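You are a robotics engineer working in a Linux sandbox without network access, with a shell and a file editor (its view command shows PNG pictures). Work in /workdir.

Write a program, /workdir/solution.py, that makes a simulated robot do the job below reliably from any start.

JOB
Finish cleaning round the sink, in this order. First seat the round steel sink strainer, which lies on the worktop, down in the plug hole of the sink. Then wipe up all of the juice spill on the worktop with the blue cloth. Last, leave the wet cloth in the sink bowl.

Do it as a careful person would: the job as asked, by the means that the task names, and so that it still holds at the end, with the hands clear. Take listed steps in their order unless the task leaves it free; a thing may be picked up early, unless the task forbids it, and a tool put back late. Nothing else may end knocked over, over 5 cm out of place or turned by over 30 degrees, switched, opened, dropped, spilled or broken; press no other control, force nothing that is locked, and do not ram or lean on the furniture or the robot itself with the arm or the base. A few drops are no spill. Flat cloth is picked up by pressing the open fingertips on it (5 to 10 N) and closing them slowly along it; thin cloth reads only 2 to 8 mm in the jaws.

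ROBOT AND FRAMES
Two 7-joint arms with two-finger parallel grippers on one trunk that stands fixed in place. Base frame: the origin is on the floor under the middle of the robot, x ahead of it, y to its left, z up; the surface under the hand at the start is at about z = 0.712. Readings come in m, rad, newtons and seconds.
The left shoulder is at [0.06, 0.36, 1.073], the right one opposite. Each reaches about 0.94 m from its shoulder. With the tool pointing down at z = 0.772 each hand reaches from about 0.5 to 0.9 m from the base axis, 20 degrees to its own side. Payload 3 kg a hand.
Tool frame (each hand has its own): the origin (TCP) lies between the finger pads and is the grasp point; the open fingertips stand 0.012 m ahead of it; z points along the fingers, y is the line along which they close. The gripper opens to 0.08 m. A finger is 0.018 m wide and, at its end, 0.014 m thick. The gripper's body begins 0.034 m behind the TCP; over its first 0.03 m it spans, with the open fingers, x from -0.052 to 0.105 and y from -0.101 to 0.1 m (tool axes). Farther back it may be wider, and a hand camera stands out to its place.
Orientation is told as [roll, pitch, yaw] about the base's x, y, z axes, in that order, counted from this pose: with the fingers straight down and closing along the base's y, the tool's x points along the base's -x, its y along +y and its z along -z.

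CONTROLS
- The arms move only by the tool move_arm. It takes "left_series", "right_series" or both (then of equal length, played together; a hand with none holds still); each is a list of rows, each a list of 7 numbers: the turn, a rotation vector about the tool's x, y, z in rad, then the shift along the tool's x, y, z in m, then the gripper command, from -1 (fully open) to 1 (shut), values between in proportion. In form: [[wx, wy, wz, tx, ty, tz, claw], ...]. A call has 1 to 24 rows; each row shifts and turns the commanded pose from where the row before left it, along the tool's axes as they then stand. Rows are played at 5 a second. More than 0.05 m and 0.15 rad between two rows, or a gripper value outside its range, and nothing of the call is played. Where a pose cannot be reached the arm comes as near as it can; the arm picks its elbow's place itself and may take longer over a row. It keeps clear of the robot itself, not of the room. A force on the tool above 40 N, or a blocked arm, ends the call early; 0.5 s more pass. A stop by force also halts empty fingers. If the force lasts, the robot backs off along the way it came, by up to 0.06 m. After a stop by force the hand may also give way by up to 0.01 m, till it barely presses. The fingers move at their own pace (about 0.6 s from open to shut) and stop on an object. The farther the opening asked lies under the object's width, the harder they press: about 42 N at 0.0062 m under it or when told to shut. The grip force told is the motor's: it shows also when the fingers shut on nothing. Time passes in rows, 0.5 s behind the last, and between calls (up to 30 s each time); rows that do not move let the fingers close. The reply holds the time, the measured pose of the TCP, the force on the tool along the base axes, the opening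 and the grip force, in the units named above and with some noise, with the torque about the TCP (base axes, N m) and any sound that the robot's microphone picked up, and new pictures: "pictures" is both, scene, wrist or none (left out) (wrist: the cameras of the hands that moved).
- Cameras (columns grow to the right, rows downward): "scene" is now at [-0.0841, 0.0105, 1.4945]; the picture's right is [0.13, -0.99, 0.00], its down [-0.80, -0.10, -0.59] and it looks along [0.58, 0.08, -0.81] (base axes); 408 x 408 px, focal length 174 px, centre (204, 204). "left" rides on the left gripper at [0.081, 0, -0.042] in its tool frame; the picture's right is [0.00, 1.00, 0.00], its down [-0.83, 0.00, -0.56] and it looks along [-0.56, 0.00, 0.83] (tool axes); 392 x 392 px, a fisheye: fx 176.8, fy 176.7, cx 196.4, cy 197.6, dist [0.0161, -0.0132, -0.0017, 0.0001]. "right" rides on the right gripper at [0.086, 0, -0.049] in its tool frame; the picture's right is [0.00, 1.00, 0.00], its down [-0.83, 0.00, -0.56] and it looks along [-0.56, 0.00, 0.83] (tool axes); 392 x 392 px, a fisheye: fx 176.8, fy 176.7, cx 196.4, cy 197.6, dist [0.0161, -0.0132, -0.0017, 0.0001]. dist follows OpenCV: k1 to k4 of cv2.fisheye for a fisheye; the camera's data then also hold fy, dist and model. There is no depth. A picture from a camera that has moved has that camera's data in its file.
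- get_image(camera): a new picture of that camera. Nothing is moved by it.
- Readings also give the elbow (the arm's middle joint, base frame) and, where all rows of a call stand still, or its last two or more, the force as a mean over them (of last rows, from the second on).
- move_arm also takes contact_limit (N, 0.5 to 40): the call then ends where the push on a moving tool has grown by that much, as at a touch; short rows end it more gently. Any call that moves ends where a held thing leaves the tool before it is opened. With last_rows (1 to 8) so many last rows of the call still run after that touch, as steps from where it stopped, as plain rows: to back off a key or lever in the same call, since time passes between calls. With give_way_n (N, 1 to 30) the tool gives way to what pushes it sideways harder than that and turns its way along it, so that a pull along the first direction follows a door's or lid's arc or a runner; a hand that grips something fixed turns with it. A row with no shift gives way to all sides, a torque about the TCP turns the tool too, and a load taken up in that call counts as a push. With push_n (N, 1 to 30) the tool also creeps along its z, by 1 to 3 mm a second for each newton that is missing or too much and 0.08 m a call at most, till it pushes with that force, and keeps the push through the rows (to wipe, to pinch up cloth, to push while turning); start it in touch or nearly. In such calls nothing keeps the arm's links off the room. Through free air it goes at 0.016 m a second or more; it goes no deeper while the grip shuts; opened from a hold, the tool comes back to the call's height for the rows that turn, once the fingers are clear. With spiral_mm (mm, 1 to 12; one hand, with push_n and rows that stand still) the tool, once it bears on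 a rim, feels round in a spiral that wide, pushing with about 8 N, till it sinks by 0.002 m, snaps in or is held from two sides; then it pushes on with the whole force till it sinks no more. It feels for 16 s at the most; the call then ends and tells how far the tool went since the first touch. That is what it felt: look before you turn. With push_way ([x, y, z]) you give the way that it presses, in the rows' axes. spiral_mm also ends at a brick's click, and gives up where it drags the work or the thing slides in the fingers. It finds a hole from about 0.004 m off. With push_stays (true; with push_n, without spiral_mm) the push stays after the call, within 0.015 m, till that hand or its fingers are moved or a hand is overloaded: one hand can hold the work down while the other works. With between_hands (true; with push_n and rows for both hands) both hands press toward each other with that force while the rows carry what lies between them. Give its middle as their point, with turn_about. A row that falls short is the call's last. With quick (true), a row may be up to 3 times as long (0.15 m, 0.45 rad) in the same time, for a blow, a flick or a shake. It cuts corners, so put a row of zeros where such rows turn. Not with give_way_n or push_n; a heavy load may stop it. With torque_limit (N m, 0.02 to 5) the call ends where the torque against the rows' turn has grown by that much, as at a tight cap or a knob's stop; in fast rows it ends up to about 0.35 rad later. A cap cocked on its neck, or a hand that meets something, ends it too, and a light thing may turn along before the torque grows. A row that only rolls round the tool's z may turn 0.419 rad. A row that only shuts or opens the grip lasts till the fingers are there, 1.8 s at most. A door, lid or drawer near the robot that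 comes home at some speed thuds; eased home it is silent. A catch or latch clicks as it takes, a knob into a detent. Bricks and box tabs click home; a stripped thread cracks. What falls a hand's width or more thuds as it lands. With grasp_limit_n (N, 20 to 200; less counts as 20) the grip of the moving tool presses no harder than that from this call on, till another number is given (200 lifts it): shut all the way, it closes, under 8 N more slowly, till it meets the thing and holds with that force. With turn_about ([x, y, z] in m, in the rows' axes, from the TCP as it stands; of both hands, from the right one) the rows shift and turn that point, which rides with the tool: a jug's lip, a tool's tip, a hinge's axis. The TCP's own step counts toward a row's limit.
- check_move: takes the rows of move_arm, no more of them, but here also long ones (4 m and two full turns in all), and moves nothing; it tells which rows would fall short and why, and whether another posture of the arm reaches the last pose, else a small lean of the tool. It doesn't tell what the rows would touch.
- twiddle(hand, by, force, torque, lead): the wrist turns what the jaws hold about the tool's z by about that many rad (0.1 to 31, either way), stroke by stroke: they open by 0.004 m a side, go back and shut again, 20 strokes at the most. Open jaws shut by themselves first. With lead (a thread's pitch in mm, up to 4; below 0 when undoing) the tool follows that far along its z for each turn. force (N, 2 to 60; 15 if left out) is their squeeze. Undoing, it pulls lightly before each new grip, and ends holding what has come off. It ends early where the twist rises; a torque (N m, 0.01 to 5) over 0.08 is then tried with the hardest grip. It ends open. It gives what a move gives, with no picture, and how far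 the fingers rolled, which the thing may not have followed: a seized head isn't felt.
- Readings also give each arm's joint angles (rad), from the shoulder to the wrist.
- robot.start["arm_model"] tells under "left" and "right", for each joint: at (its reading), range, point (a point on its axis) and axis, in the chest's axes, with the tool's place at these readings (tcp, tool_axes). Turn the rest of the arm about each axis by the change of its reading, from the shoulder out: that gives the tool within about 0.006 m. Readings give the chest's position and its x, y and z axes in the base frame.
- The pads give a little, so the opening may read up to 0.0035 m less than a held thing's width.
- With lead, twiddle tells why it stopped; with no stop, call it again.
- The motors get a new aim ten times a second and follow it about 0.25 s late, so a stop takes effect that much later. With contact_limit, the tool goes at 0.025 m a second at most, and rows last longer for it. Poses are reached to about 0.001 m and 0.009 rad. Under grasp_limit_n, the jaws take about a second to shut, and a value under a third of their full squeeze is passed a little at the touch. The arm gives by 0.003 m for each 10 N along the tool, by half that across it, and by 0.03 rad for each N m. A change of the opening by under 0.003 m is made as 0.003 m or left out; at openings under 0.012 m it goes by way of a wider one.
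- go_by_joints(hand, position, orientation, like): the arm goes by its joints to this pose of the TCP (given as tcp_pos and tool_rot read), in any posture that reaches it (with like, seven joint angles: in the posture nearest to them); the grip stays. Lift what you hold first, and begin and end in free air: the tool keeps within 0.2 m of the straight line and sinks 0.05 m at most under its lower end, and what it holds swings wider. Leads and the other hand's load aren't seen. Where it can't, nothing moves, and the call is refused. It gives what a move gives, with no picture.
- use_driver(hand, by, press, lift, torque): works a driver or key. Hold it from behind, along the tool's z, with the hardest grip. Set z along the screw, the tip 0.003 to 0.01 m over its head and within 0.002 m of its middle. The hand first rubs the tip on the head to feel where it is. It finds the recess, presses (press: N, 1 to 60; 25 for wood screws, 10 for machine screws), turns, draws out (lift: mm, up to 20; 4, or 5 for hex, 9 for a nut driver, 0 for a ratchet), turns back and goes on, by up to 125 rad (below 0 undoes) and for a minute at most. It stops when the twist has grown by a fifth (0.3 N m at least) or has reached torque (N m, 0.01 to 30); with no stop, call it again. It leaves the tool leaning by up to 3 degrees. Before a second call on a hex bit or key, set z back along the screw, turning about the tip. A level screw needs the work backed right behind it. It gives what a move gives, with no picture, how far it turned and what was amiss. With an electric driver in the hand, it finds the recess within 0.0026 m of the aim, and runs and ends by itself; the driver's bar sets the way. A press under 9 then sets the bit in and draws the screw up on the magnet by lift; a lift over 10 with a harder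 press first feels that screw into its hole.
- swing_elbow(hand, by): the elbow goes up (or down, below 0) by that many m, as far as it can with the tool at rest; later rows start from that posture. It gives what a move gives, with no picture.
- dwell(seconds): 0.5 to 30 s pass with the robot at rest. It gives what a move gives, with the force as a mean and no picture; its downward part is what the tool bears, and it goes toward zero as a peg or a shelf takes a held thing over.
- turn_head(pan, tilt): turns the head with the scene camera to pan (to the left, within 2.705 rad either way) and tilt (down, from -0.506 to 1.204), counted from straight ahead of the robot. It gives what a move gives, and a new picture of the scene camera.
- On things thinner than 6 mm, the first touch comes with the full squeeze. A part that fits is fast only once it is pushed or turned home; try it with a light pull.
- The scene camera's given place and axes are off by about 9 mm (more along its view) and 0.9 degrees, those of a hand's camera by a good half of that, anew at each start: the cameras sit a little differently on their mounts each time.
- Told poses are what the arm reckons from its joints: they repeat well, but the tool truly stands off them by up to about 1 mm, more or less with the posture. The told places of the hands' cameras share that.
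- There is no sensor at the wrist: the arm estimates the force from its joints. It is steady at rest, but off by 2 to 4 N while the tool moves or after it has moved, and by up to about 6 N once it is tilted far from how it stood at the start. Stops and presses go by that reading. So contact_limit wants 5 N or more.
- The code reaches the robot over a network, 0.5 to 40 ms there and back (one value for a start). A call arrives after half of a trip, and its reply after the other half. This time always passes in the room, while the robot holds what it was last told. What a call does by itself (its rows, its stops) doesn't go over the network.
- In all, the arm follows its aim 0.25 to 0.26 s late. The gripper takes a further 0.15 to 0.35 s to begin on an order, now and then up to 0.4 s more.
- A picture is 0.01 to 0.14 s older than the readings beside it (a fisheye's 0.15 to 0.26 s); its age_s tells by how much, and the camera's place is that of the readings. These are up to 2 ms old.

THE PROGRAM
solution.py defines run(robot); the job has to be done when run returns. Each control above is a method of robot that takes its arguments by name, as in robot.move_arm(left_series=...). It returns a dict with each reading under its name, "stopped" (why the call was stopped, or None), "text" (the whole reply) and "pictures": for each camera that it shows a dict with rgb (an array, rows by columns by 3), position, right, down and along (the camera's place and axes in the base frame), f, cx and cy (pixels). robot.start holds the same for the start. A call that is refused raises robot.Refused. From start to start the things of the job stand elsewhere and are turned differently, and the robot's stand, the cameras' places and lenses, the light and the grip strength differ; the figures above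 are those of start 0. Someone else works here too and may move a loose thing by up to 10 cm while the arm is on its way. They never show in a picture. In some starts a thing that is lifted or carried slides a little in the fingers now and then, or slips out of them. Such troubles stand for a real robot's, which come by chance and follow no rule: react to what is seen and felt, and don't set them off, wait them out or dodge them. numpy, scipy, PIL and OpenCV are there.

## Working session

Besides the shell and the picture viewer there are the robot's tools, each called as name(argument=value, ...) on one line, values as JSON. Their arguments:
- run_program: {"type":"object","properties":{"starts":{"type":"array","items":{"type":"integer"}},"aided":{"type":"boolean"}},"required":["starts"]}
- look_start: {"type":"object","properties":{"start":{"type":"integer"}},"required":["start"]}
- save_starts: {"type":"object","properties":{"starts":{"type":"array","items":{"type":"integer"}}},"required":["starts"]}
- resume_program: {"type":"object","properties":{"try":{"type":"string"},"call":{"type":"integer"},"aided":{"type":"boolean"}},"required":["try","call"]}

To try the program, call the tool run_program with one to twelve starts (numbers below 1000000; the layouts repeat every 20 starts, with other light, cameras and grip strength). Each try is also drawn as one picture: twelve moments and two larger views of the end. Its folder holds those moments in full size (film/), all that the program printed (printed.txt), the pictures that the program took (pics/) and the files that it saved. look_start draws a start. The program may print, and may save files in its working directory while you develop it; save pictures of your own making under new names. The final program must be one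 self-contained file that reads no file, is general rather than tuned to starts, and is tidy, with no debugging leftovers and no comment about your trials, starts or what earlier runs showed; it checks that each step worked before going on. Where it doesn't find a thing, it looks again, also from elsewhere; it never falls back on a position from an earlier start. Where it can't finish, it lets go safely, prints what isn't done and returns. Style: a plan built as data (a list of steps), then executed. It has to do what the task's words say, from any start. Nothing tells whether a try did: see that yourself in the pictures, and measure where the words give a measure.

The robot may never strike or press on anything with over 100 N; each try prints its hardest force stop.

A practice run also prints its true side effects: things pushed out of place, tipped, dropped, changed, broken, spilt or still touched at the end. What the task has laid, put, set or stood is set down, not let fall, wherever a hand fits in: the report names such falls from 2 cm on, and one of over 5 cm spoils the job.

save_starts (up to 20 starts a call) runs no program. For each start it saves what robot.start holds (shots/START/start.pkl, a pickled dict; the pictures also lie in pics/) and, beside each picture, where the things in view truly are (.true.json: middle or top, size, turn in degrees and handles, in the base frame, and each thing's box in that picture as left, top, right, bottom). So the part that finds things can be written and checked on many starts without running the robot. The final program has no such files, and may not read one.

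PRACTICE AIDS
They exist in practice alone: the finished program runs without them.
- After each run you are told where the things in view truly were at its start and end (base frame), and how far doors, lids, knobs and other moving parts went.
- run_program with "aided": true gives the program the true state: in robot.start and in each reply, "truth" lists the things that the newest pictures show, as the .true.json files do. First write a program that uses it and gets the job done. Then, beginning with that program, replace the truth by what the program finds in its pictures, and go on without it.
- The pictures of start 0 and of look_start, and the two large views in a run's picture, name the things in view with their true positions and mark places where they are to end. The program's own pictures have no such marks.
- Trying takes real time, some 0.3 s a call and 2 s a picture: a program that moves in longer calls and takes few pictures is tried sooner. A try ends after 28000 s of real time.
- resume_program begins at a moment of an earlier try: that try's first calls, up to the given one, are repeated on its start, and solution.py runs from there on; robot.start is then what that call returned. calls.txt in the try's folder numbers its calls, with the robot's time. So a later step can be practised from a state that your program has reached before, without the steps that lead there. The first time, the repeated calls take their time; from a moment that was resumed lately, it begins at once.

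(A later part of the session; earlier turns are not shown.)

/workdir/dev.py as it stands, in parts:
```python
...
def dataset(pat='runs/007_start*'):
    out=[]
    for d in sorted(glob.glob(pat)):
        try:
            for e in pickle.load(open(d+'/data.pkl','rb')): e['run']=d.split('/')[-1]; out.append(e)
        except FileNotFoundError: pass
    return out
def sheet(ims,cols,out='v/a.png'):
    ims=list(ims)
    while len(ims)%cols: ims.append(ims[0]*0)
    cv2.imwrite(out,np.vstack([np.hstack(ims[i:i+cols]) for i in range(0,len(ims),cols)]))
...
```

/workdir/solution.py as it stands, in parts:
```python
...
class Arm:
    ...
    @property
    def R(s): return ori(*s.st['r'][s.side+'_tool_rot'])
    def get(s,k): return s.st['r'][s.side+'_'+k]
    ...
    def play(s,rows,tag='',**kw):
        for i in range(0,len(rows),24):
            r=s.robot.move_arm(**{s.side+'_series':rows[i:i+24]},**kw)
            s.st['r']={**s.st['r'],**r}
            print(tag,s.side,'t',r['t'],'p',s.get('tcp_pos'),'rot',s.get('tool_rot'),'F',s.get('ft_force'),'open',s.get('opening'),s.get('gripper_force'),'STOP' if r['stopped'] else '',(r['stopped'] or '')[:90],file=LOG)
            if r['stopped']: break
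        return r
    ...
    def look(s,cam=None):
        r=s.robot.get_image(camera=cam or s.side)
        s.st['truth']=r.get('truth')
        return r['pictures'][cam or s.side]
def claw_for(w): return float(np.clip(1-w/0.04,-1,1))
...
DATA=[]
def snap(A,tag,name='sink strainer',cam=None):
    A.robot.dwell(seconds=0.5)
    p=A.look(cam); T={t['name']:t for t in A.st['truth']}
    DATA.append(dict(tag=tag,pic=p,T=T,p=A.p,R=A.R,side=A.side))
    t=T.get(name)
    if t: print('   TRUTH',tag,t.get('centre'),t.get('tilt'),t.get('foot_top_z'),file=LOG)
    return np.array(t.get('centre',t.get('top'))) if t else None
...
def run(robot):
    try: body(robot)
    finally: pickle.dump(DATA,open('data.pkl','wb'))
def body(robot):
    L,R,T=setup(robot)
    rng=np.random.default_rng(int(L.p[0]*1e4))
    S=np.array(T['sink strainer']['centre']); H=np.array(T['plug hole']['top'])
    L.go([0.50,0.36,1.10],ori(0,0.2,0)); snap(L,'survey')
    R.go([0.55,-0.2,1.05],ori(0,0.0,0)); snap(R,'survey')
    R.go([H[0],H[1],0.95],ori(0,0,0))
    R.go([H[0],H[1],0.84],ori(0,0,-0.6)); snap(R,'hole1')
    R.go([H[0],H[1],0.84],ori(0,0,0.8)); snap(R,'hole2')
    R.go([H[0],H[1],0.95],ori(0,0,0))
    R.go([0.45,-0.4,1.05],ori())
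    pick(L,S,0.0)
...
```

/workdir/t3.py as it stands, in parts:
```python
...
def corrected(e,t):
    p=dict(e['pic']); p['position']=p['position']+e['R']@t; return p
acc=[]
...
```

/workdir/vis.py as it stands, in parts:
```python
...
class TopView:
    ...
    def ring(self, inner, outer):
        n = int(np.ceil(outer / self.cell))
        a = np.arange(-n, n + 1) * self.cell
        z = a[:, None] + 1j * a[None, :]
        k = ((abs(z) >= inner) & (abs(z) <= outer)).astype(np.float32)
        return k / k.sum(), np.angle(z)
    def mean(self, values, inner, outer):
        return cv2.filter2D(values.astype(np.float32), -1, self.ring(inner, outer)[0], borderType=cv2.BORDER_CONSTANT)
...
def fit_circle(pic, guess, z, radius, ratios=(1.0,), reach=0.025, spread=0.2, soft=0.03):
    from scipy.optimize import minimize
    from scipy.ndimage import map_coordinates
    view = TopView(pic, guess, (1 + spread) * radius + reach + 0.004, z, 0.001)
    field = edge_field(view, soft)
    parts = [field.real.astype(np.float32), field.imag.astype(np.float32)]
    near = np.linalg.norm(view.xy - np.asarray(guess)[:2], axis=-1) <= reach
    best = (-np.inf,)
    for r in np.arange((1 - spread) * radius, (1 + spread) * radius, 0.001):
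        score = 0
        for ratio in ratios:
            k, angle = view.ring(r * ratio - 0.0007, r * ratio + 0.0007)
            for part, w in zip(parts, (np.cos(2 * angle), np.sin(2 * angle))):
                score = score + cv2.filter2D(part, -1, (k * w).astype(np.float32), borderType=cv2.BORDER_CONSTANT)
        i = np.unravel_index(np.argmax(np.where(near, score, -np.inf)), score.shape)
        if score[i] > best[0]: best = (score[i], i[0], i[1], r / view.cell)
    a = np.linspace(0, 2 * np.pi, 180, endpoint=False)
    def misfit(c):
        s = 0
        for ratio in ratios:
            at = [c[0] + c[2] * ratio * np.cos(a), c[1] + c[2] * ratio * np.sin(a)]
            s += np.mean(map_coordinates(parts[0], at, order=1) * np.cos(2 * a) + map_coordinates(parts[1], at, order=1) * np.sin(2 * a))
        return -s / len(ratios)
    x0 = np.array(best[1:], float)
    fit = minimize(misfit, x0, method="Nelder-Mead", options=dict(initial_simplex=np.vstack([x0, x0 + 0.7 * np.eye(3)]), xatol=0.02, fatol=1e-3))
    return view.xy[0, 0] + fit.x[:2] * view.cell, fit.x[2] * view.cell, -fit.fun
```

```bash
cd /workdir; cat > main.py <<'EOF'
"""Finish cleaning round the sink: seat the strainer, wipe up the juice, leave the cloth in the bowl.

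The right hand works in the plug hole and the left hand on the worktop. A strainer that lies beyond
the right hand's reach is first brought nearer by the left. All places come from the hand cameras;
the constants below only describe the robot and the shapes of the things.
"""
from collections import Counter, namedtuple

import cv2
import numpy as np
from scipy.ndimage import gaussian_filter1d, map_coordinates
from scipy.optimize import minimize
from scipy.spatial.transform import Rotation

# Heights of the worktop and the sink (m).
WORKTOP_Z = 0.850
BOWL_FLOOR_Z = 0.712
HOLE_FLOOR_Z = 0.682
# The sink seen from above, counted from the plug hole (m).
BOWL_MIDDLE = np.array([0.010, 0.028])
BOWL_HALF_SIZE = np.array([0.203, 0.178])
BOWL_CORNER = 0.085
SINK_LEFT_EDGE = 0.258

# A round edge: its radius, its height over the thing's foot, and its concentric edges as ratios.
Ring = namedtuple("Ring", "radius rise ratios")
FLANGE = Ring(0.0555, 0.027, (1.0, 0.755))
RIM = Ring(0.039, 0.024, (1.0,))

KNOB_GRASP_RISE = 0.032     # TCP over the strainer's foot while it holds the knob
KNOB_WIDTHS = (0.011, 0.017)
KNOB_APPROACH = 0.028       # wider fingers would stand on the basket's wall
KNOB_RELEASE = 0.022        # wider fingers would wedge in the basket
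CLOTH_WIDTHS = (0.0012, 0.035)
CLOTH_HANG = 0.105          # how far the pinched cloth hangs under the TCP
CLOTH_PAD = 0.033           # TCP over a surface on which it presses the pinched cloth

OPEN = 0.08
TOUCH_N, PINCH_N, WIPE_N = 6, 7, 5
TRAVEL_Z = 0.97
REACH = 0.72                # comfortable level distance from a shoulder to the TCP
SHOULDER = {"left": np.array([0.06, 0.36]), "right": np.array([0.06, -0.36])}
PARK = {"left": (0.42, 0.62, 1.08), "right": (0.42, -0.52, 1.08)}
CAMERA_BACK = 0.083         # the hand camera stands this far from the TCP along the tool's x
FINGERS_DOWN = np.diag([-1.0, 1.0, -1.0])
GRIPPER_OUTLINE = np.array([(-0.052, -0.101), (-0.052, 0.101), (0.052, -0.101), (0.052, 0.101),
                            (0.105, -0.045), (0.105, 0.045)])


class Setback(Exception):
    """A step didn't work; the plan may try again."""


def distance(a, b):
    return np.linalg.norm(np.asarray(a)[..., :2] - np.asarray(b)[..., :2], axis=-1)


def tool_axes(roll, pitch, yaw):
    return Rotation.from_euler("xyz", [roll, pitch, yaw]).as_matrix() @ FINGERS_DOWN


# ---------------------------------------------------------------------------------------- pictures

def project(pic, points):
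    """Columns and rows at which a fisheye hand camera shows points of the base frame."""
    d = np.asarray(points, float) - pic["position"]
    x, y, z = d @ pic["right"], d @ pic["down"], d @ pic["along"]
    r = np.hypot(x, y) + 1e-12
    angle = np.minimum(np.arctan2(r, z), 1.5)
    scale = angle * np.polyval([*pic["dist"][::-1], 1.0], angle ** 2) / r
    return pic["cx"] + pic["f"] * x * scale, pic["cy"] + pic["fy"] * y * scale


def sample(pic, points):
    """Log colours at a 2-D array of points, and which of them are in view, clear of the gripper."""
    u, v = (a.astype(np.float32) for a in project(pic, points))
    size = pic["rgb"].shape[0]
    seen = (np.hypot(u - size / 2, v - size / 2) < 0.48 * size) & (v < pic["cy"] + 0.23 * pic["f"])
    return np.log(cv2.remap(pic["rgb"].astype(np.float32), u, v, cv2.INTER_LINEAR) + 8), seen


class TopView:
    """A picture laid out as a square map of the level plane at height z."""

    def __init__(self, pic, centre, half, z, cell):
        steps = np.arange(-round(half / cell), round(half / cell) + 1) * cell
        x, y = np.meshgrid(centre[0] + steps, centre[1] + steps, indexing="ij")
        self.cell, self.xy = cell, np.stack([x, y], -1)
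        self.log, self.seen = sample(pic, np.stack([x, y, np.full_like(x, z)], -1))

    def colours(self, blur):
        """Brightness, red over blue, and blue over green, smoothed over `blur` metres."""
        log = cv2.GaussianBlur(self.log, (0, 0), blur / self.cell)
        return log.mean(2), log[..., 0] - log[..., 2], log[..., 2] - log[..., 1]

    def grow(self, mask, by):
        """The cells within `by` metres of a mask."""
        return self.clearance(~mask) <= by

    def clearance(self, mask):
        """Each cell's distance from the nearest cell outside a mask."""
        return cv2.distanceTransform(mask.astype(np.uint8), cv2.DIST_L2, 5) * self.cell

    def patches(self, mask, least_area):
        """The connected parts of a mask with at least that area, the largest first."""
        count, labels, stats, _ = cv2.connectedComponentsWithStats(mask.astype(np.uint8))
        areas = stats[:, cv2.CC_STAT_AREA] * self.cell ** 2
        return [labels == i for i in sorted(range(1, count), key=lambda i: -areas[i]) if areas[i] >= least_area]

    def edges(self, soft):
        """Edge directions as cosine and sine of the doubled angle, of length near 1 on a clear edge."""
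        bright, warm, _ = self.colours(0.9 * self.cell)
        field, energy = 0, soft ** 2
        for channel in (bright, 2 * warm):
            gx, gy = np.gradient(channel)
            field, energy = field + (gx + 1j * gy) ** 2, energy + gx ** 2 + gy ** 2
        field = field / energy * ~self.grow(~self.seen, 2 * self.cell)
        return field.real.astype(np.float32), field.imag.astype(np.float32)

    def roundness(self, edges, inner, outer):
        """For each cell, how well the edges between two radii run round it (1 at best)."""
        steps = np.arange(-np.ceil(outer / self.cell), np.ceil(outer / self.cell) + 1) * self.cell
        offset = steps[:, None] + 1j * steps[None, :]
        band = (abs(offset) >= inner) & (abs(offset) <= outer)
        kernel = band / band.sum() * np.exp(2j * np.angle(offset))
        return sum(cv2.filter2D(e, -1, k.astype(np.float32), borderType=cv2.BORDER_CONSTANT)
                   for e, k in zip(edges, (kernel.real, kernel.imag)))

    def peaks(self, score, least, most):
        """Up to `most` separate places whose score is over `least`, the best first."""
        score, places = score.copy(), []
        while len(places) < most and score.max() > least:
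            places.append(self.xy[np.unravel_index(np.argmax(score), score.shape)])
            score[distance(self.xy, places[-1]) < 0.04] = -np.inf
        return places


def fit_ring(pic, ring, guess, foot, within=0.025):
    """The ring's apparent middle (x, y, z) and radius near a guess, or None where it doesn't show."""
    view = TopView(pic, guess, 1.25 * ring.radius + within + 0.004, foot + ring.rise, 0.001)
    edges = view.edges(0.03)
    radii = np.arange(0.78 * ring.radius, 1.25 * ring.radius, view.cell)
    scores = np.array([sum(view.roundness(edges, r * k - 0.0007, r * k + 0.0007) for k in ring.ratios)
                       for r in radii]) * (distance(view.xy, guess) <= within)
    size, row, column = np.unravel_index(np.argmax(scores), scores.shape)
    angles = np.linspace(0, 2 * np.pi, 180, endpoint=False)

    def misfit(circle):
        at = [[circle[0] + circle[2] * k * np.cos(angles) for k in ring.ratios],
              [circle[1] + circle[2] * k * np.sin(angles) for k in ring.ratios]]
        return -np.mean(map_coordinates(edges[0], at, order=1) * np.cos(2 * angles)
                        + map_coordinates(edges[1], at, order=1) * np.sin(2 * angles))

    first = np.array([row, column, radii[size] / view.cell])
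    fit = minimize(misfit, first, method="Nelder-Mead",
                   options={"initial_simplex": np.vstack([first, first + 0.7 * np.eye(3)]),
                            "xatol": 0.02, "fatol": 1e-3})
    if -fit.fun < 0.4:
        return None
    return np.append(view.xy[0, 0] + fit.x[:2] * view.cell, foot + ring.rise), fit.x[2] * view.cell


def match_slots(pic, guess, foot, within=0.012):
    """How well (0 to 1) the 18 slots of an upright strainer show near a guess, and round which place."""
    angles = np.linspace(0, 2 * np.pi, 108, endpoint=False)
    radii = np.linspace(0.016, 0.029, 7)[:, None]
    wall = np.stack(np.broadcast_arrays(radii * np.cos(angles), radii * np.sin(angles),
                                        0.005 + 0.55 * (radii - 0.015)), -1)
    steps = np.arange(-within, within + 1e-4, 0.002)
    places = np.array([(guess[0] + x, guess[1] + y, foot) for x in steps for y in steps])
    log, seen = sample(pic, (places[:, None, None] + wall).reshape(-1, len(angles), 3))
    grey = log.mean(-1)
    ripple = (grey - gaussian_filter1d(grey, 2.5, mode="wrap")) * seen
    ripple /= np.sqrt(gaussian_filter1d(ripple ** 2, 4, mode="wrap") + 0.02 ** 2)
    beat = (ripple * np.exp(18j * angles)).reshape(len(places), len(radii), -1).mean(1)
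    scores = np.sqrt(2) * abs(gaussian_filter1d(beat, 8, mode="wrap")).mean(1)
    return scores.max(), places[np.argmax(scores)]


def blue_cells(view):
    return view.seen & (view.colours(0.002)[2] > 0.30)


def worktop_colours(view, on_top):
    """Brightness and warmth against the bare worktop, which is most of the cells `on_top`."""
    bright, warm, _ = view.colours(0.002)
    return bright - np.median(bright[on_top]), warm - np.median(warm[on_top])


def behind_held_cloth(view, pic, hand):
    """The cells that the cloth hanging from a hand may hide."""
    corners = np.array([(x, y, z) for x in (-0.07, 0.07) for y in (-0.05, 0.05) for z in (0, CLOTH_HANG + 0.015)])
    points = hand.position + corners @ hand.axes.T
    camera = pic["position"]
    shadow = camera + (points - camera) * ((camera[2] - WORKTOP_Z) / (camera[2] - points[:, 2:]))
    cells = np.round((shadow[:, :2] - view.xy[0, 0]) / view.cell).astype(np.int32)[:, ::-1]
    mask = np.zeros(view.seen.shape, np.uint8)
    cv2.fillConvexPoly(mask, cv2.convexHull(np.ascontiguousarray(cells)), 1)
    return (mask > 0) | view.grow(blue_cells(view), 0.015)


# ------------------------------------------------------------------------------------------- hands

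class Hand:
    """One arm with its gripper and camera; the fingers always point down."""

    def __init__(self, robot, side, readings):
        self.robot, self.side, self.readings = robot, side, readings
        self.claw = -1.0
        self.camera_shift = np.zeros(3)     # the camera's true place less its told one, in tool axes

    def read(self, name):
        return np.array(self.readings[f"{self.side}_{name}"], float)

    @property
    def position(self):
        return self.read("tcp_pos")

    @property
    def axes(self):
        return tool_axes(*self.read("tool_rot"))

    @property
    def yaw(self):
        return float(self.read("tool_rot")[2])

    def holds(self, widths):
        return self.claw == 1.0 and widths[0] < self.read("opening") < widths[1]

    def reaches(self, place):
        return distance(place, SHOULDER[self.side]) <= REACH

    def bearing(self, place):
        """The yaw at which the wrist is in the middle of its range at that place."""
        x, y = np.asarray(place)[:2] - SHOULDER[self.side]
        return float(np.arctan2(y, x))

    def rows(self, points, yaw, step):
        """Rows for straight ways through the points; the turn to `yaw` is made on the first."""
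        position, axes, rows = self.position, self.axes, []
        goal = tool_axes(0, 0, self.yaw if yaw is None else yaw)
        for point in np.asarray(points, float):
            turn = Rotation.from_matrix(axes.T @ goal).as_rotvec()
            count = max(1, int(np.ceil(max(np.linalg.norm(point - position) / step, np.linalg.norm(turn) / 0.13))))
            for _ in range(count):
                rows.append([*(turn / count), *(axes.T @ (point - position) / count), self.claw])
                axes = axes @ Rotation.from_rotvec(turn / count).as_matrix()
            position = point
        return rows

    def play(self, rows, **options):
        """Play rows, in as many calls as they need. Returns why they were stopped, or None."""
        for part in np.array_split(np.array(rows, float), int(np.ceil(len(rows) / 24))):
            self.readings.update(self.robot.move_arm(**{f"{self.side}_series": part.tolist()}, **options))
            if self.readings["stopped"]:
                return self.readings["stopped"]
        return None

    def move(self, place, z, yaw=None, step=0.04):
        """Go straight to a place through free air."""
        goal = (place[0], place[1], z)
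        stopped = self.play(self.rows([goal], yaw, step))
        if stopped:
            raise Setback(stopped)
        if np.linalg.norm(self.position - goal) > 0.015:
            raise Setback(f"the {self.side} hand fell short of {np.round(goal, 3)}")

    def rise(self, z, step=0.04):
        if self.position[2] < z - 0.005:
            self.move(self.position, z, step=step)

    def travel(self, place, z, yaw):
        """Go to a place with the empty hand, passing over everything on the worktop."""
        if distance(self.position, place) > 0.03:
            self.rise(TRAVEL_Z)
            if z < TRAVEL_Z:
                self.move(place, TRAVEL_Z, yaw)
        self.move(place, z, yaw)

    def lower(self, place, z):
        """Go down slowly as far as z. Returns whether it touched something first."""
        return self.play(self.rows([(place[0], place[1], z)], None, 0.004), contact_limit=TOUCH_N) is not None

    def open(self, width):
        if self.claw != 1 - 2 * width / OPEN:
            self.claw = 1 - 2 * width / OPEN
            self.play([[0] * 6 + [self.claw]])

    def shut(self):
        self.open(0.0)

    def pinch(self):
        """Press the open fingertips on cloth and close them slowly along it."""
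        claws = [-1.0] * 2 + list(np.linspace(-1, 1, 14)) + [1.0] * 2
        self.claw = 1.0
        self.play([[0] * 6 + [claw] for claw in claws], push_n=PINCH_N)

    def rub(self, places):
        """Slide through the places while pressing on the surface."""
        z = self.position[2]
        stopped = self.play(self.rows([(x, y, z) for x, y in places], None, 0.015), push_n=WIPE_N)
        if stopped:
            raise Setback(stopped)

    def look(self):
        """A picture taken at rest, with the camera's place corrected as far as it is known."""
        self.readings.update(self.robot.dwell(seconds=0.5))
        pic = dict(self.robot.get_image(camera=self.side)["pictures"][self.side])
        pic["position"] = pic["position"] + self.axes @ self.camera_shift
        return pic

    def look_down_on(self, place, z):
        """A picture from over a place, or from as near to that as the arm reaches."""
        shoulder = SHOULDER[self.side]
        way = np.asarray(place)[:2] + (0.6 * CAMERA_BACK, 0) - shoulder
        self.travel(shoulder + way * min(1, REACH / np.linalg.norm(way)), z, 0.0)
        return self.look()

    def measure(self, ring, guess, foot, z, yaw):
        """The true middle of a ring, from two looks with the wrist turned in between.

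        The error in the camera's place turns with the wrist while the ring stays, so both are found.
        """
        equations, sights = [], []
        for turn in sorted((-0.7, 0.7), key=lambda t: abs(yaw + t - self.yaw)):
            self.travel(guess, z, yaw + turn)
            pic = self.look()
            fit = fit_ring(pic, ring, guess, foot)
            if fit is None:
                raise Setback("no round edge shows under the hand")
            guess, radius = fit
            sight = pic["position"] + (guess - pic["position"]) * ring.radius / radius
            sights.append(sight - (0, 0, foot + ring.rise))
            equations.append(np.hstack([np.eye(3)[:, :2], -self.axes]))
        solved = np.linalg.lstsq(np.vstack(equations), np.concatenate(sights), rcond=None)[0]
        if np.linalg.norm(self.camera_shift + solved[2:]) > 0.035:
            self.camera_shift = np.zeros(3)
            raise Setback("the two looks disagree")
        self.camera_shift = self.camera_shift + solved[2:]
        return np.array([*solved[:2], foot])

    def park(self):
        if np.linalg.norm(self.position - PARK[self.side]) > 0.02:
            self.travel(PARK[self.side], PARK[self.side][2], 0.0)


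# --------------------------------------------------------------------------------------------- job

class Job:
    """What is known of the things, and the steps of the plan. A step that fails raises Setback."""

    def __init__(self, robot):
        readings = dict(robot.start)
        self.left, self.right = Hand(robot, "left", readings), Hand(robot, "right", readings)
        self.hole = None            # middle of the plug hole
        self.spill = None           # points of the juice that is still to be wiped
        self.free_places = None     # points of the bare worktop, each with its clearance
        self.strainer = None        # middle of the strainer's foot, as last seen or felt
        self.cloth = None           # middle of the cloth, as last seen or felt
        self.seated = self.wiped = False

    def use(self, hand):
        """Get the other hand out of this one's way."""
        (self.right if hand is self.left else self.left).park()
        return hand

    def inside_bowl(self, places):
        """How far places lie inside the bowl's wall; below 0 outside it."""
        past = abs(np.asarray(places)[..., :2] - self.hole[:2] - BOWL_MIDDLE) - (BOWL_HALF_SIZE - BOWL_CORNER)
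        return BOWL_CORNER - np.linalg.norm(np.maximum(past, 0), axis=-1) - np.minimum(past.max(-1), 0)

    def room_in_bowl(self, place, yaw):
        """The least gap between the gripper's body and the bowl's wall."""
        return self.inside_bowl(np.asarray(place)[:2] + GRIPPER_OUTLINE @ tool_axes(0, 0, yaw)[:2, :2].T).min()

    def beside_sink(self, places):
        """Whether places lie on the open part of the worktop to the left of the sink."""
        x, y = np.moveaxis(np.asarray(places)[..., :2] - self.hole[:2], -1, 0)
        return (y > SINK_LEFT_EDGE + 0.015) & (y < 0.92) & (x > -0.31) & (x < 0.14)

    def worktop_lookouts(self):
        return [self.hole[:2] + spot for spot in
                ((-0.14, 0.42), (-0.14, 0.62), (-0.25, 0.30), (-0.04, 0.52), (-0.25, 0.55), (-0.14, 0.80))]

    # The plug hole and the spill

    def find_plug_hole(self):
        hand = self.use(self.right)
        for lookout in ((0.47, -0.20), (0.47, -0.02), (0.42, -0.38)):
            view = TopView(hand.look_down_on(lookout, 1.05), np.add(lookout, (0.15, 0)), 0.3,
                           HOLE_FLOOR_Z + FLANGE.rise, 0.002)
            for guess in view.peaks(view.roundness(view.edges(0.02), 0.040, 0.060), 0.45, 1):
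                self.hole = hand.measure(FLANGE, guess, HOLE_FLOOR_Z, WORKTOP_Z - 0.005, 0.1)
                return
        raise Setback("the plug hole isn't in sight")

    def find_spill(self):
        hand = self.use(self.left)
        for lookout in self.worktop_lookouts():
            view = TopView(hand.look_down_on(lookout, 1.10), lookout, 0.3, WORKTOP_Z, 0.002)
            on_top = view.seen & self.beside_sink(view.xy)
            bright, warm = worktop_colours(view, on_top)
            puddles = view.patches(on_top & (warm > 0.3) & (bright > -0.8), 3e-4)
            if puddles and not (view.grow(puddles[0], 0.01) & ~view.seen).any():
                self.spill = view.xy[view.grow(puddles[0], 0.003)]
                room = view.clearance(on_top & (abs(warm) < 0.1) & (bright > -0.6))
                self.free_places = view.xy[room > 0], room[room > 0]
                return
        raise Setback("the spill isn't in sight")

    # The strainer

    def sight_strainer(self, pic, around):
        """Round things in a picture as (slot score, foot), the most like an upright strainer first."""
        found = []
        for foot in (WORKTOP_Z, BOWL_FLOOR_Z):
            view = TopView(pic, around, 0.3, foot + RIM.rise, 0.002)
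            inside = self.inside_bowl(view.xy)
            offset = view.xy - self.hole[:2]
            if foot == WORKTOP_Z:
                possible = (inside < 0) & (offset[..., 0] > -0.34) & (offset[..., 0] < 0.14) & (offset[..., 1] < 0.92)
            else:
                possible = inside > 0.02
            score = view.roundness(view.edges(0.03), 0.035, 0.043) * possible
            found += [match_slots(pic, place, foot) for place in view.peaks(score, 0.2, 3)]
        return sorted(found, key=lambda f: -f[0])

    def shows_seated(self, hand):
        hand.travel(self.hole, WORKTOP_Z - 0.005, 0.0)
        score, place = match_slots(hand.look(), self.hole, HOLE_FLOOR_Z, 0.016)
        return score > 0.45 and distance(place, self.hole) < 0.008

    def find_strainer(self):
        if self.strainer is not None and self.inside_bowl(self.strainer) > 0:
            self.seated = self.shows_seated(self.use(self.right))
            if self.seated:
                return
        lookouts = [] if self.strainer is None else [self.strainer[:2]]
        lookouts += self.worktop_lookouts()
        lookouts += [self.hole[:2] + spot for spot in ((-0.06, 0.10), (0.02, 0.08), (-0.08, -0.04), (-0.25, 0.10))]
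        for lookout in lookouts:
            over_bowl = self.inside_bowl(lookout) > 0
            hand = self.use(self.right if lookout[1] < self.hole[1] + 0.28 else self.left)
            found = self.sight_strainer(hand.look_down_on(lookout, 0.92 if over_bowl else 1.06), lookout)
            if found and found[0][0] > 0.33:
                self.strainer = found[0][1]
                return
        raise Setback("no upright strainer is in sight")

    def pick_strainer(self, hand):
        """Take the strainer by its knob. Returns the TCP's height over the strainer's foot."""
        foot = self.strainer[2]
        yaw = 0.6 * hand.bearing(self.strainer)
        hand.open(KNOB_APPROACH)
        place = self.strainer = hand.measure(RIM, self.strainer, foot, max(foot + 0.095, WORKTOP_Z), yaw)
        if foot < WORKTOP_Z:
            yaw = max(np.arange(-1.5, 2.9, 0.1), key=lambda y: min(self.room_in_bowl(place, y), 0.03) - 0.002 * abs(y))
            if self.room_in_bowl(place, yaw) < 0:
                raise Setback("the hand doesn't fit between the strainer and the bowl's wall")
            hand.move(place, hand.position[2], yaw)
        hand.move(place, foot + 0.075, yaw)
        fit = fit_ring(hand.look(), RIM, place, foot)
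        if fit is None or distance(fit[0], place) > 0.004:
            raise Setback("the strainer has moved")
        hand.move(place, foot + KNOB_GRASP_RISE + 0.02, yaw)
        if hand.lower(place, foot + KNOB_GRASP_RISE):
            hand.move(place, hand.position[2] + 0.002)
        rise = hand.position[2] - foot
        hand.shut()
        if not hand.holds(KNOB_WIDTHS):
            raise Setback("the fingers missed the knob")
        return rise

    def carry_strainer(self, hand, place, z, yaw=None):
        try:
            hand.move(place, z, yaw, step=0.03)
        finally:
            self.strainer = np.append(hand.position[:2], self.strainer[2])
        if not hand.holds(KNOB_WIDTHS):
            raise Setback("the strainer slipped out of the fingers")

    def relay_strainer(self):
        if self.seated or self.right.reaches(self.strainer) or self.inside_bowl(self.strainer) > 0:
            return
        places, room = self.free_places
        worth = np.minimum(room, 0.07) - 0.1 * distance(places, SHOULDER["right"])
        usable = (room > 0.045) & (distance(places, SHOULDER["right"]) < REACH - 0.01)
        if not usable.any():
            raise Setback("there is no free place that both hands reach")
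        place = places[np.argmax(np.where(usable, worth, -np.inf))]
        hand = self.use(self.left)
        standing = WORKTOP_Z + self.pick_strainer(hand)
        self.carry_strainer(hand, hand.position, standing + 0.018)
        self.carry_strainer(hand, place, standing + 0.018)
        if not hand.lower(place, standing - 0.008) or not hand.holds(KNOB_WIDTHS):
            raise Setback("the strainer didn't touch down")
        hand.open(KNOB_RELEASE)
        hand.rise(standing + 0.06, step=0.02)
        fit = fit_ring(hand.look(), RIM, place, WORKTOP_Z)
        if fit is None:
            raise Setback("the strainer isn't where it was set down")
        self.strainer = np.append(fit[0][:2], WORKTOP_Z)

    def seat_strainer(self):
        if self.seated:
            return
        hand = self.use(self.right)
        rise = self.pick_strainer(hand)
        if self.strainer[2] < WORKTOP_Z:
            z = BOWL_FLOOR_Z + rise + 0.025
            self.carry_strainer(hand, hand.position, z)
            self.carry_strainer(hand, self.hole, z)
        else:
            z = WORKTOP_Z + rise + 0.03
            self.carry_strainer(hand, hand.position, z)
            self.carry_strainer(hand, self.hole, z, 0.0)
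        self.carry_strainer(hand, self.hole, BOWL_FLOOR_Z + rise + 0.005)
        self.feel_into_hole(hand, HOLE_FLOOR_Z + rise)
        hand.open(KNOB_RELEASE)
        hand.rise(BOWL_FLOOR_Z + 0.06, step=0.015)
        self.seated = self.shows_seated(hand)
        if not self.seated:
            raise Setback("the strainer doesn't sit in the plug hole")

    def feel_into_hole(self, hand, seat_z):
        """Lower the strainer to the hole's floor; where the hole's edge stops it, yield to its push."""
        place = self.hole[:2]
        for _ in range(5):
            unloaded = hand.read("ft_force")[:2]
            hand.lower(place, seat_z - 0.008)
            if hand.position[2] < seat_z + 0.003 or not hand.holds(KNOB_WIDTHS):
                return
            push = hand.read("ft_force")[:2] - unloaded
            place = place + 0.003 * push / max(np.linalg.norm(push), 0.5)
            hand.move(place, hand.position[2] + 0.004)

    # The cloth

    def sight_cloth(self, pic, around):
        """The cloth's middle and the yaw that closes the fingers along its length, or None."""
        view = TopView(pic, around, 0.35, WORKTOP_Z + 0.01, 0.002)
        for patch in view.patches(blue_cells(view), 0.003)[:1]:
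            points = view.xy[patch]
            length = np.linalg.eigh(np.cov(points.T))[1][:, 1]
            length = length * np.sign(length[1] or 1)
            return points.mean(0), float(np.arctan2(-length[0], length[1]))
        return None

    def pick_cloth(self):
        hand = self.use(self.left)
        hand.open(OPEN)
        lookouts = [] if self.cloth is None else [self.cloth]
        for lookout in lookouts + [self.hole[:2] + (-0.25, 0.20)] + self.worktop_lookouts():
            found = self.sight_cloth(hand.look_down_on(lookout, 1.06), lookout)
            if found:
                break
        else:
            raise Setback("the cloth isn't in sight")
        self.cloth, yaw = found
        hand.travel(self.cloth, TRAVEL_Z, yaw)
        found = self.sight_cloth(hand.look(), self.cloth)
        if found is None or distance(found[0], self.cloth) > 0.02:
            raise Setback("the cloth has moved")
        hand.move(self.cloth, WORKTOP_Z + 0.045)
        if not hand.lower(self.cloth, WORKTOP_Z + 0.005):
            raise Setback("the fingertips didn't touch the cloth")
        hand.pinch()
        if not hand.holds(CLOTH_WIDTHS):
            raise Setback("the pinch caught no cloth")
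        self.carry_cloth(hand.position, WORKTOP_Z + CLOTH_HANG + 0.02)

    def carry_cloth(self, place, z, yaw=None):
        try:
            self.left.move(place, z, yaw, step=0.03)
        finally:
            self.cloth = self.left.position[:2]
        if not self.left.holds(CLOTH_WIDTHS):
            raise Setback("the cloth slipped out of the fingers")

    def strokes(self):
        """Strokes over the juice and well past it: its middle, then each side, then the middle again."""
        low, high = self.spill.min(0), self.spill.max(0)
        near = max(low[0] - 0.06, self.hole[0] - 0.26)
        far = min(high[0] + 0.06, self.hole[0] + 0.10)
        middle = (low[1] + high[1]) / 2
        right = max(low[1], self.hole[1] + SINK_LEFT_EDGE + 0.05)
        lanes = [max(y, right) for y in (middle, high[1], right, middle)]
        way = [(near - 0.02, lanes[0])]
        for count, y in enumerate(lanes):
            ends = (near, far) if count % 2 == 0 else (far, near)
            way += [(x, y) for x in ends]
        return way

    def juice_left(self, area):
        """Points where juice still shows round a wiped area, seen past either side of the held cloth."""
        hand, middle, points = self.left, area.mean(0), []
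        for side in (0.10, -0.08):
            self.carry_cloth(middle + (0.03, side), 1.04)
            pic = hand.look()
            view = TopView(pic, middle, np.ptp(area, axis=0).max() / 2 + 0.12, WORKTOP_Z, 0.001)
            on_top = view.seen & self.beside_sink(view.xy) & ~behind_held_cloth(view, pic, hand)
            warm = worktop_colours(view, on_top)[1]
            points += [view.xy[patch] for patch in view.patches(on_top & (warm > 0.07), 2e-5)]
        return np.vstack(points) if points else None

    def wipe_spill(self):
        if self.wiped:
            return
        hand, area = self.left, self.spill
        for _ in range(4):
            way = self.strokes()
            self.carry_cloth(way[0], WORKTOP_Z + CLOTH_HANG + 0.02, 0.0)
            self.carry_cloth(way[0], WORKTOP_Z + CLOTH_PAD + 0.015)
            hand.lower(way[0], WORKTOP_Z + 0.01)
            try:
                hand.rub(way[1:])
            finally:
                self.cloth = hand.position[:2]
            self.carry_cloth(hand.position, WORKTOP_Z + CLOTH_HANG + 0.02)
            left = self.juice_left(area)
            if left is None:
                self.wiped = True
                return
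            self.spill = left
        raise Setback("juice still shows on the worktop")

    def leave_cloth(self):
        hand = self.left
        place, yaw = self.hole[:2] + (-0.02, 0.10), 1.15
        self.carry_cloth(place, WORKTOP_Z + CLOTH_HANG + 0.03, yaw)
        self.carry_cloth(place, BOWL_FLOOR_Z + CLOTH_PAD + 0.03)
        if hand.lower(place, BOWL_FLOOR_Z + CLOTH_PAD):
            hand.move(place, hand.position[2] + 0.004)
        hand.open(OPEN)
        hand.rise(TRAVEL_Z, step=0.025)
        hand.move(place, TRAVEL_Z + 0.03, 0.0)
        view = TopView(hand.look(), place, 0.35, WORKTOP_Z, 0.002)
        cloth, inside = blue_cells(view), self.inside_bowl(view.xy) > -0.015
        if not view.patches(cloth & inside, 5e-4) or view.patches(cloth & ~inside, 2e-4):
            raise Setback("the cloth doesn't lie wholly in the bowl")

    # The hands

    def let_go(self):
        """Set down whatever a hand holds, open it and lift it clear."""
        for hand in (self.left, self.right):
            if hand.claw < 1.0:
                continue
            if hand.read("opening") > CLOTH_WIDTHS[0]:
                hand.lower(hand.position, HOLE_FLOOR_Z)
            hand.open(min(OPEN, float(hand.read("opening")) + 0.009))
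            hand.rise(max(hand.position[2] + 0.05, WORKTOP_Z + 0.06), step=0.02)

    def clear_hands(self):
        self.left.park()
        self.right.park()


# -------------------------------------------------------------------------------------------- plan

# After a setback the plan goes on from the step named in `again_from`, or repeats the step itself.
Step = namedtuple("Step", "name action tries again_from", defaults=(3, None))

PLAN = [
    Step("find the plug hole", Job.find_plug_hole),
    Step("find the spill", Job.find_spill),
    Step("find the strainer", Job.find_strainer, 2),
    Step("bring the strainer within the right hand's reach", Job.relay_strainer, 8, "find the strainer"),
    Step("seat the strainer in the plug hole", Job.seat_strainer, 8, "find the strainer"),
    Step("pick up the cloth", Job.pick_cloth, 8),
    Step("wipe up the spill", Job.wipe_spill, 5, "pick up the cloth"),
    Step("leave the cloth in the bowl", Job.leave_cloth, 4, "pick up the cloth"),
    Step("take the hands clear", Job.clear_hands),
]


def run(robot):
    job, names, setbacks, index = Job(robot), [step.name for step in PLAN], Counter(), 0

    def attempt(name, action):
        try:
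            action(job)
            return True
        except (Setback, robot.Refused) as trouble:
            print(f"{name}: {trouble}")
            return False

    while index < len(PLAN):
        step = PLAN[index]
        if attempt(step.name, step.action):
            index += 1
            continue
        attempt("let go", Job.let_go)
        setbacks[step.name] += 1
        if setbacks[step.name] >= step.tries:
            attempt("take the hands clear", Job.clear_hands)
            print("Not done: " + "; ".join(names[index:]))
            return
        index = names.index(step.again_from or step.name)
    print("Done: the strainer is seated, the spill is wiped up and the cloth lies in the bowl.")
EOF
cat > wrap.py <<'EOF'


# ---- development logging only
import pickle as _pickle, functools as _ft
_LOG = open('log.txt', 'w', buffering=1); _DATA = []
def _log(*a): print(*a, file=_LOG)
def _short(v):
    if isinstance(v, np.ndarray): return str(np.round(v, 4)) if v.size < 9 else f'arr{v.shape}'
    if isinstance(v, (tuple, list)): return '(' + ' '.join(_short(x) for x in v[:6]) + ')'
    if isinstance(v, (float, np.floating)): return '%.4f' % v
    if isinstance(v, (dict, Hand, Job, Ring)): return '.'
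    return str(v)
def _trace(f):
    @_ft.wraps(f)
    def g(*a, **k):
        r = f(*a, **k); _log('  ', f.__name__, _short([x for x in a if not isinstance(x, (dict, Hand, Job, Ring))]), '->', _short(r)); return r
    return g
fit_ring = _trace(fit_ring); match_slots = _trace(match_slots); Hand.measure = _trace(Hand.measure)
Job.sight_cloth = _trace(Job.sight_cloth); Job.juice_left = _trace(Job.juice_left); Job.strokes = _trace(Job.strokes)
_play = Hand.play
def _p(self, rows, **o):
    s = _play(self, rows, **o); r = self.readings
    _log('t', r['t'], self.side[0], len(rows), _short(self.position), 'yaw %.2f' % self.yaw, 'F', self.read('ft_force'), 'open', self.read('opening'), o or '', ('STOP ' + s[:80]) if s else '')
    return s
Hand.play = _p
_look = Hand.look
def _l(self):
    p = _look(self); T = {t['name']: t for t in self.readings.get('truth') or []}
    _DATA.append(dict(pic=p, p=self.position, R=self.axes, side=self.side, t=self.readings['t'], step=_STEP[0], shift=self.camera_shift))
    _log('   look', len(_DATA) - 1, _short(self.camera_shift)); return p
Hand.look = _l
_STEP = ['']
def _named(s):
    def a(job):
        _STEP[0] = s.name; _log('==', s.name)
        try: s.action(job)
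        except Exception as e: _log('!!', repr(e)); raise
    return s._replace(action=a)
PLAN = [_named(s) for s in PLAN]
_run = run
def run(robot):
    try: _run(robot)
    finally: _pickle.dump(_DATA, open('data.pkl', 'wb'))
EOF
cat main.py wrap.py > solution.py
cat > t6.py <<'EOF'
import main as M, dev, numpy as np, cv2
np.set_printoptions(precision=3,suppress=True,linewidth=220)
class Rb: start={}
D=dev.dataset(); ims=[]
for e in D:
    if e['tag']!='survey': continue
    J=M.Job(Rb); H=np.array([x for x in D if x['run']==e['run'] and x['tag']=='hole1'][0]['T']['plug hole']['top']); J.hole=H
    if e['side']=='right':
        v=M.TopView(e['pic'],(0.62,-0.2),0.3,0.709,0.002); s=v.roundness(v.edges(0.02),0.04,0.06); pk=v.peaks(s,0.1,2)
        print('    hole',[(round(float(s[M.distance(v.xy,p)<1e-6][0]),2),p-H[:2]) for p in pk])
    else:
        f=J.sight_strainer(e['pic'],(0.5,0.36)); print(e['run'],'S',[round(x[0],2) for x in f],f[0][1][:2]-e['T']['sink strainer']['centre'][:2])
        v=M.TopView(e['pic'],H[:2]+(-0.14,0.42),0.3,0.85,0.002); on=v.seen&J.beside_sink(v.xy); b,w=M.worktop_colours(v,on)
        im=np.exp(v.log)[:,:,::-1].astype(np.uint8).copy(); im[on&(abs(w)<0.1)&(b>-0.6),1]=200; im[on&(w>0.3)&(b>-0.8)]=(0,0,255); im[M.blue_cells(v)]=(255,255,0); ims.append(im[::-1,::-1])
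dev.sheet(ims,4)
EOF
python3 t6.py
```

```text
007_start1 S [np.float64(0.31), np.float64(0.06), np.float64(0.03)] [ 0.001 -0.001]
    hole [(0.69, array([-0.01 ,  0.008])), (0.29, array([-0.102,  0.148]))]
007_start13 S [np.float64(0.57), np.float64(0.06)] [-0.008  0.004]
    hole [(0.73, array([-0.004, -0.004])), (0.35, array([-0.11 ,  0.138]))]
007_start15 S [np.float64(0.44), np.float64(0.07)] [-0.004 -0.005]
    hole [(0.7, array([-0.004,  0.002])), (0.33, array([-0.112,  0.148]))]
007_start16 S [np.float64(0.5), np.float64(0.13), np.float64(0.09)] [ 0.001 -0.001]
    hole [(0.7, array([-0.002,  0.002])), (0.32, array([-0.262,  0.116]))]
007_start18 S [np.float64(0.54), np.float64(0.13), np.float64(0.04)] [-0.005  0.002]
    hole [(0.61, array([0.   , 0.004])), (0.29, array([-0.322,  0.15 ]))]
007_start2 S [np.float64(0.19), np.float64(0.09), np.float64(0.08)] [-0.242 -0.245]
    hole [(0.66, array([-0.004, -0.   ])), (0.31, array([-0.114, -0.084]))]
007_start3 S [np.float64(0.51), np.float64(0.06), np.float64(0.04)] [-0.006  0.008]
    hole [(0.72, array([-0.006, -0.004])), (0.31, array([-0.1  ,  0.136]))]
007_start4 S [np.float64(0.62), np.float64(0.14), np.float64(0.11)] [-0.002 -0.003]
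    hole [(0.67, array([0.002, 0.   ])), (0.3, array([-0.266,  0.11 ]))]
007_start5 S [np.float64(0.58), np.float64(0.12), np.float64(0.09)] [-0.001  0.002]
    hole [(0.67, array([-0.012, -0.002])), (0.31, array([-0.288,  0.11 ]))]
007_start6 S [np.float64(0.46), np.float64(0.08), np.float64(0.07)] [0.002 0.008]
    hole [(0.71, array([-0.012,  0.   ])), (0.33, array([-0.114,  0.144]))]
007_start8 S [np.float64(0.5), np.float64(0.08), np.float64(0.04)] [-0.005 -0.006]
    hole [(0.71, array([-0.012, -0.008])), (0.3, array([-0.106,  0.132]))]
007_start9 S [np.float64(0.34), np.float64(0.08), np.float64(0.07)] [-0.002 -0.005]
    hole [(0.64, array([-0.006,  0.002])), (0.35, array([-0.11 , -0.082]))]
```

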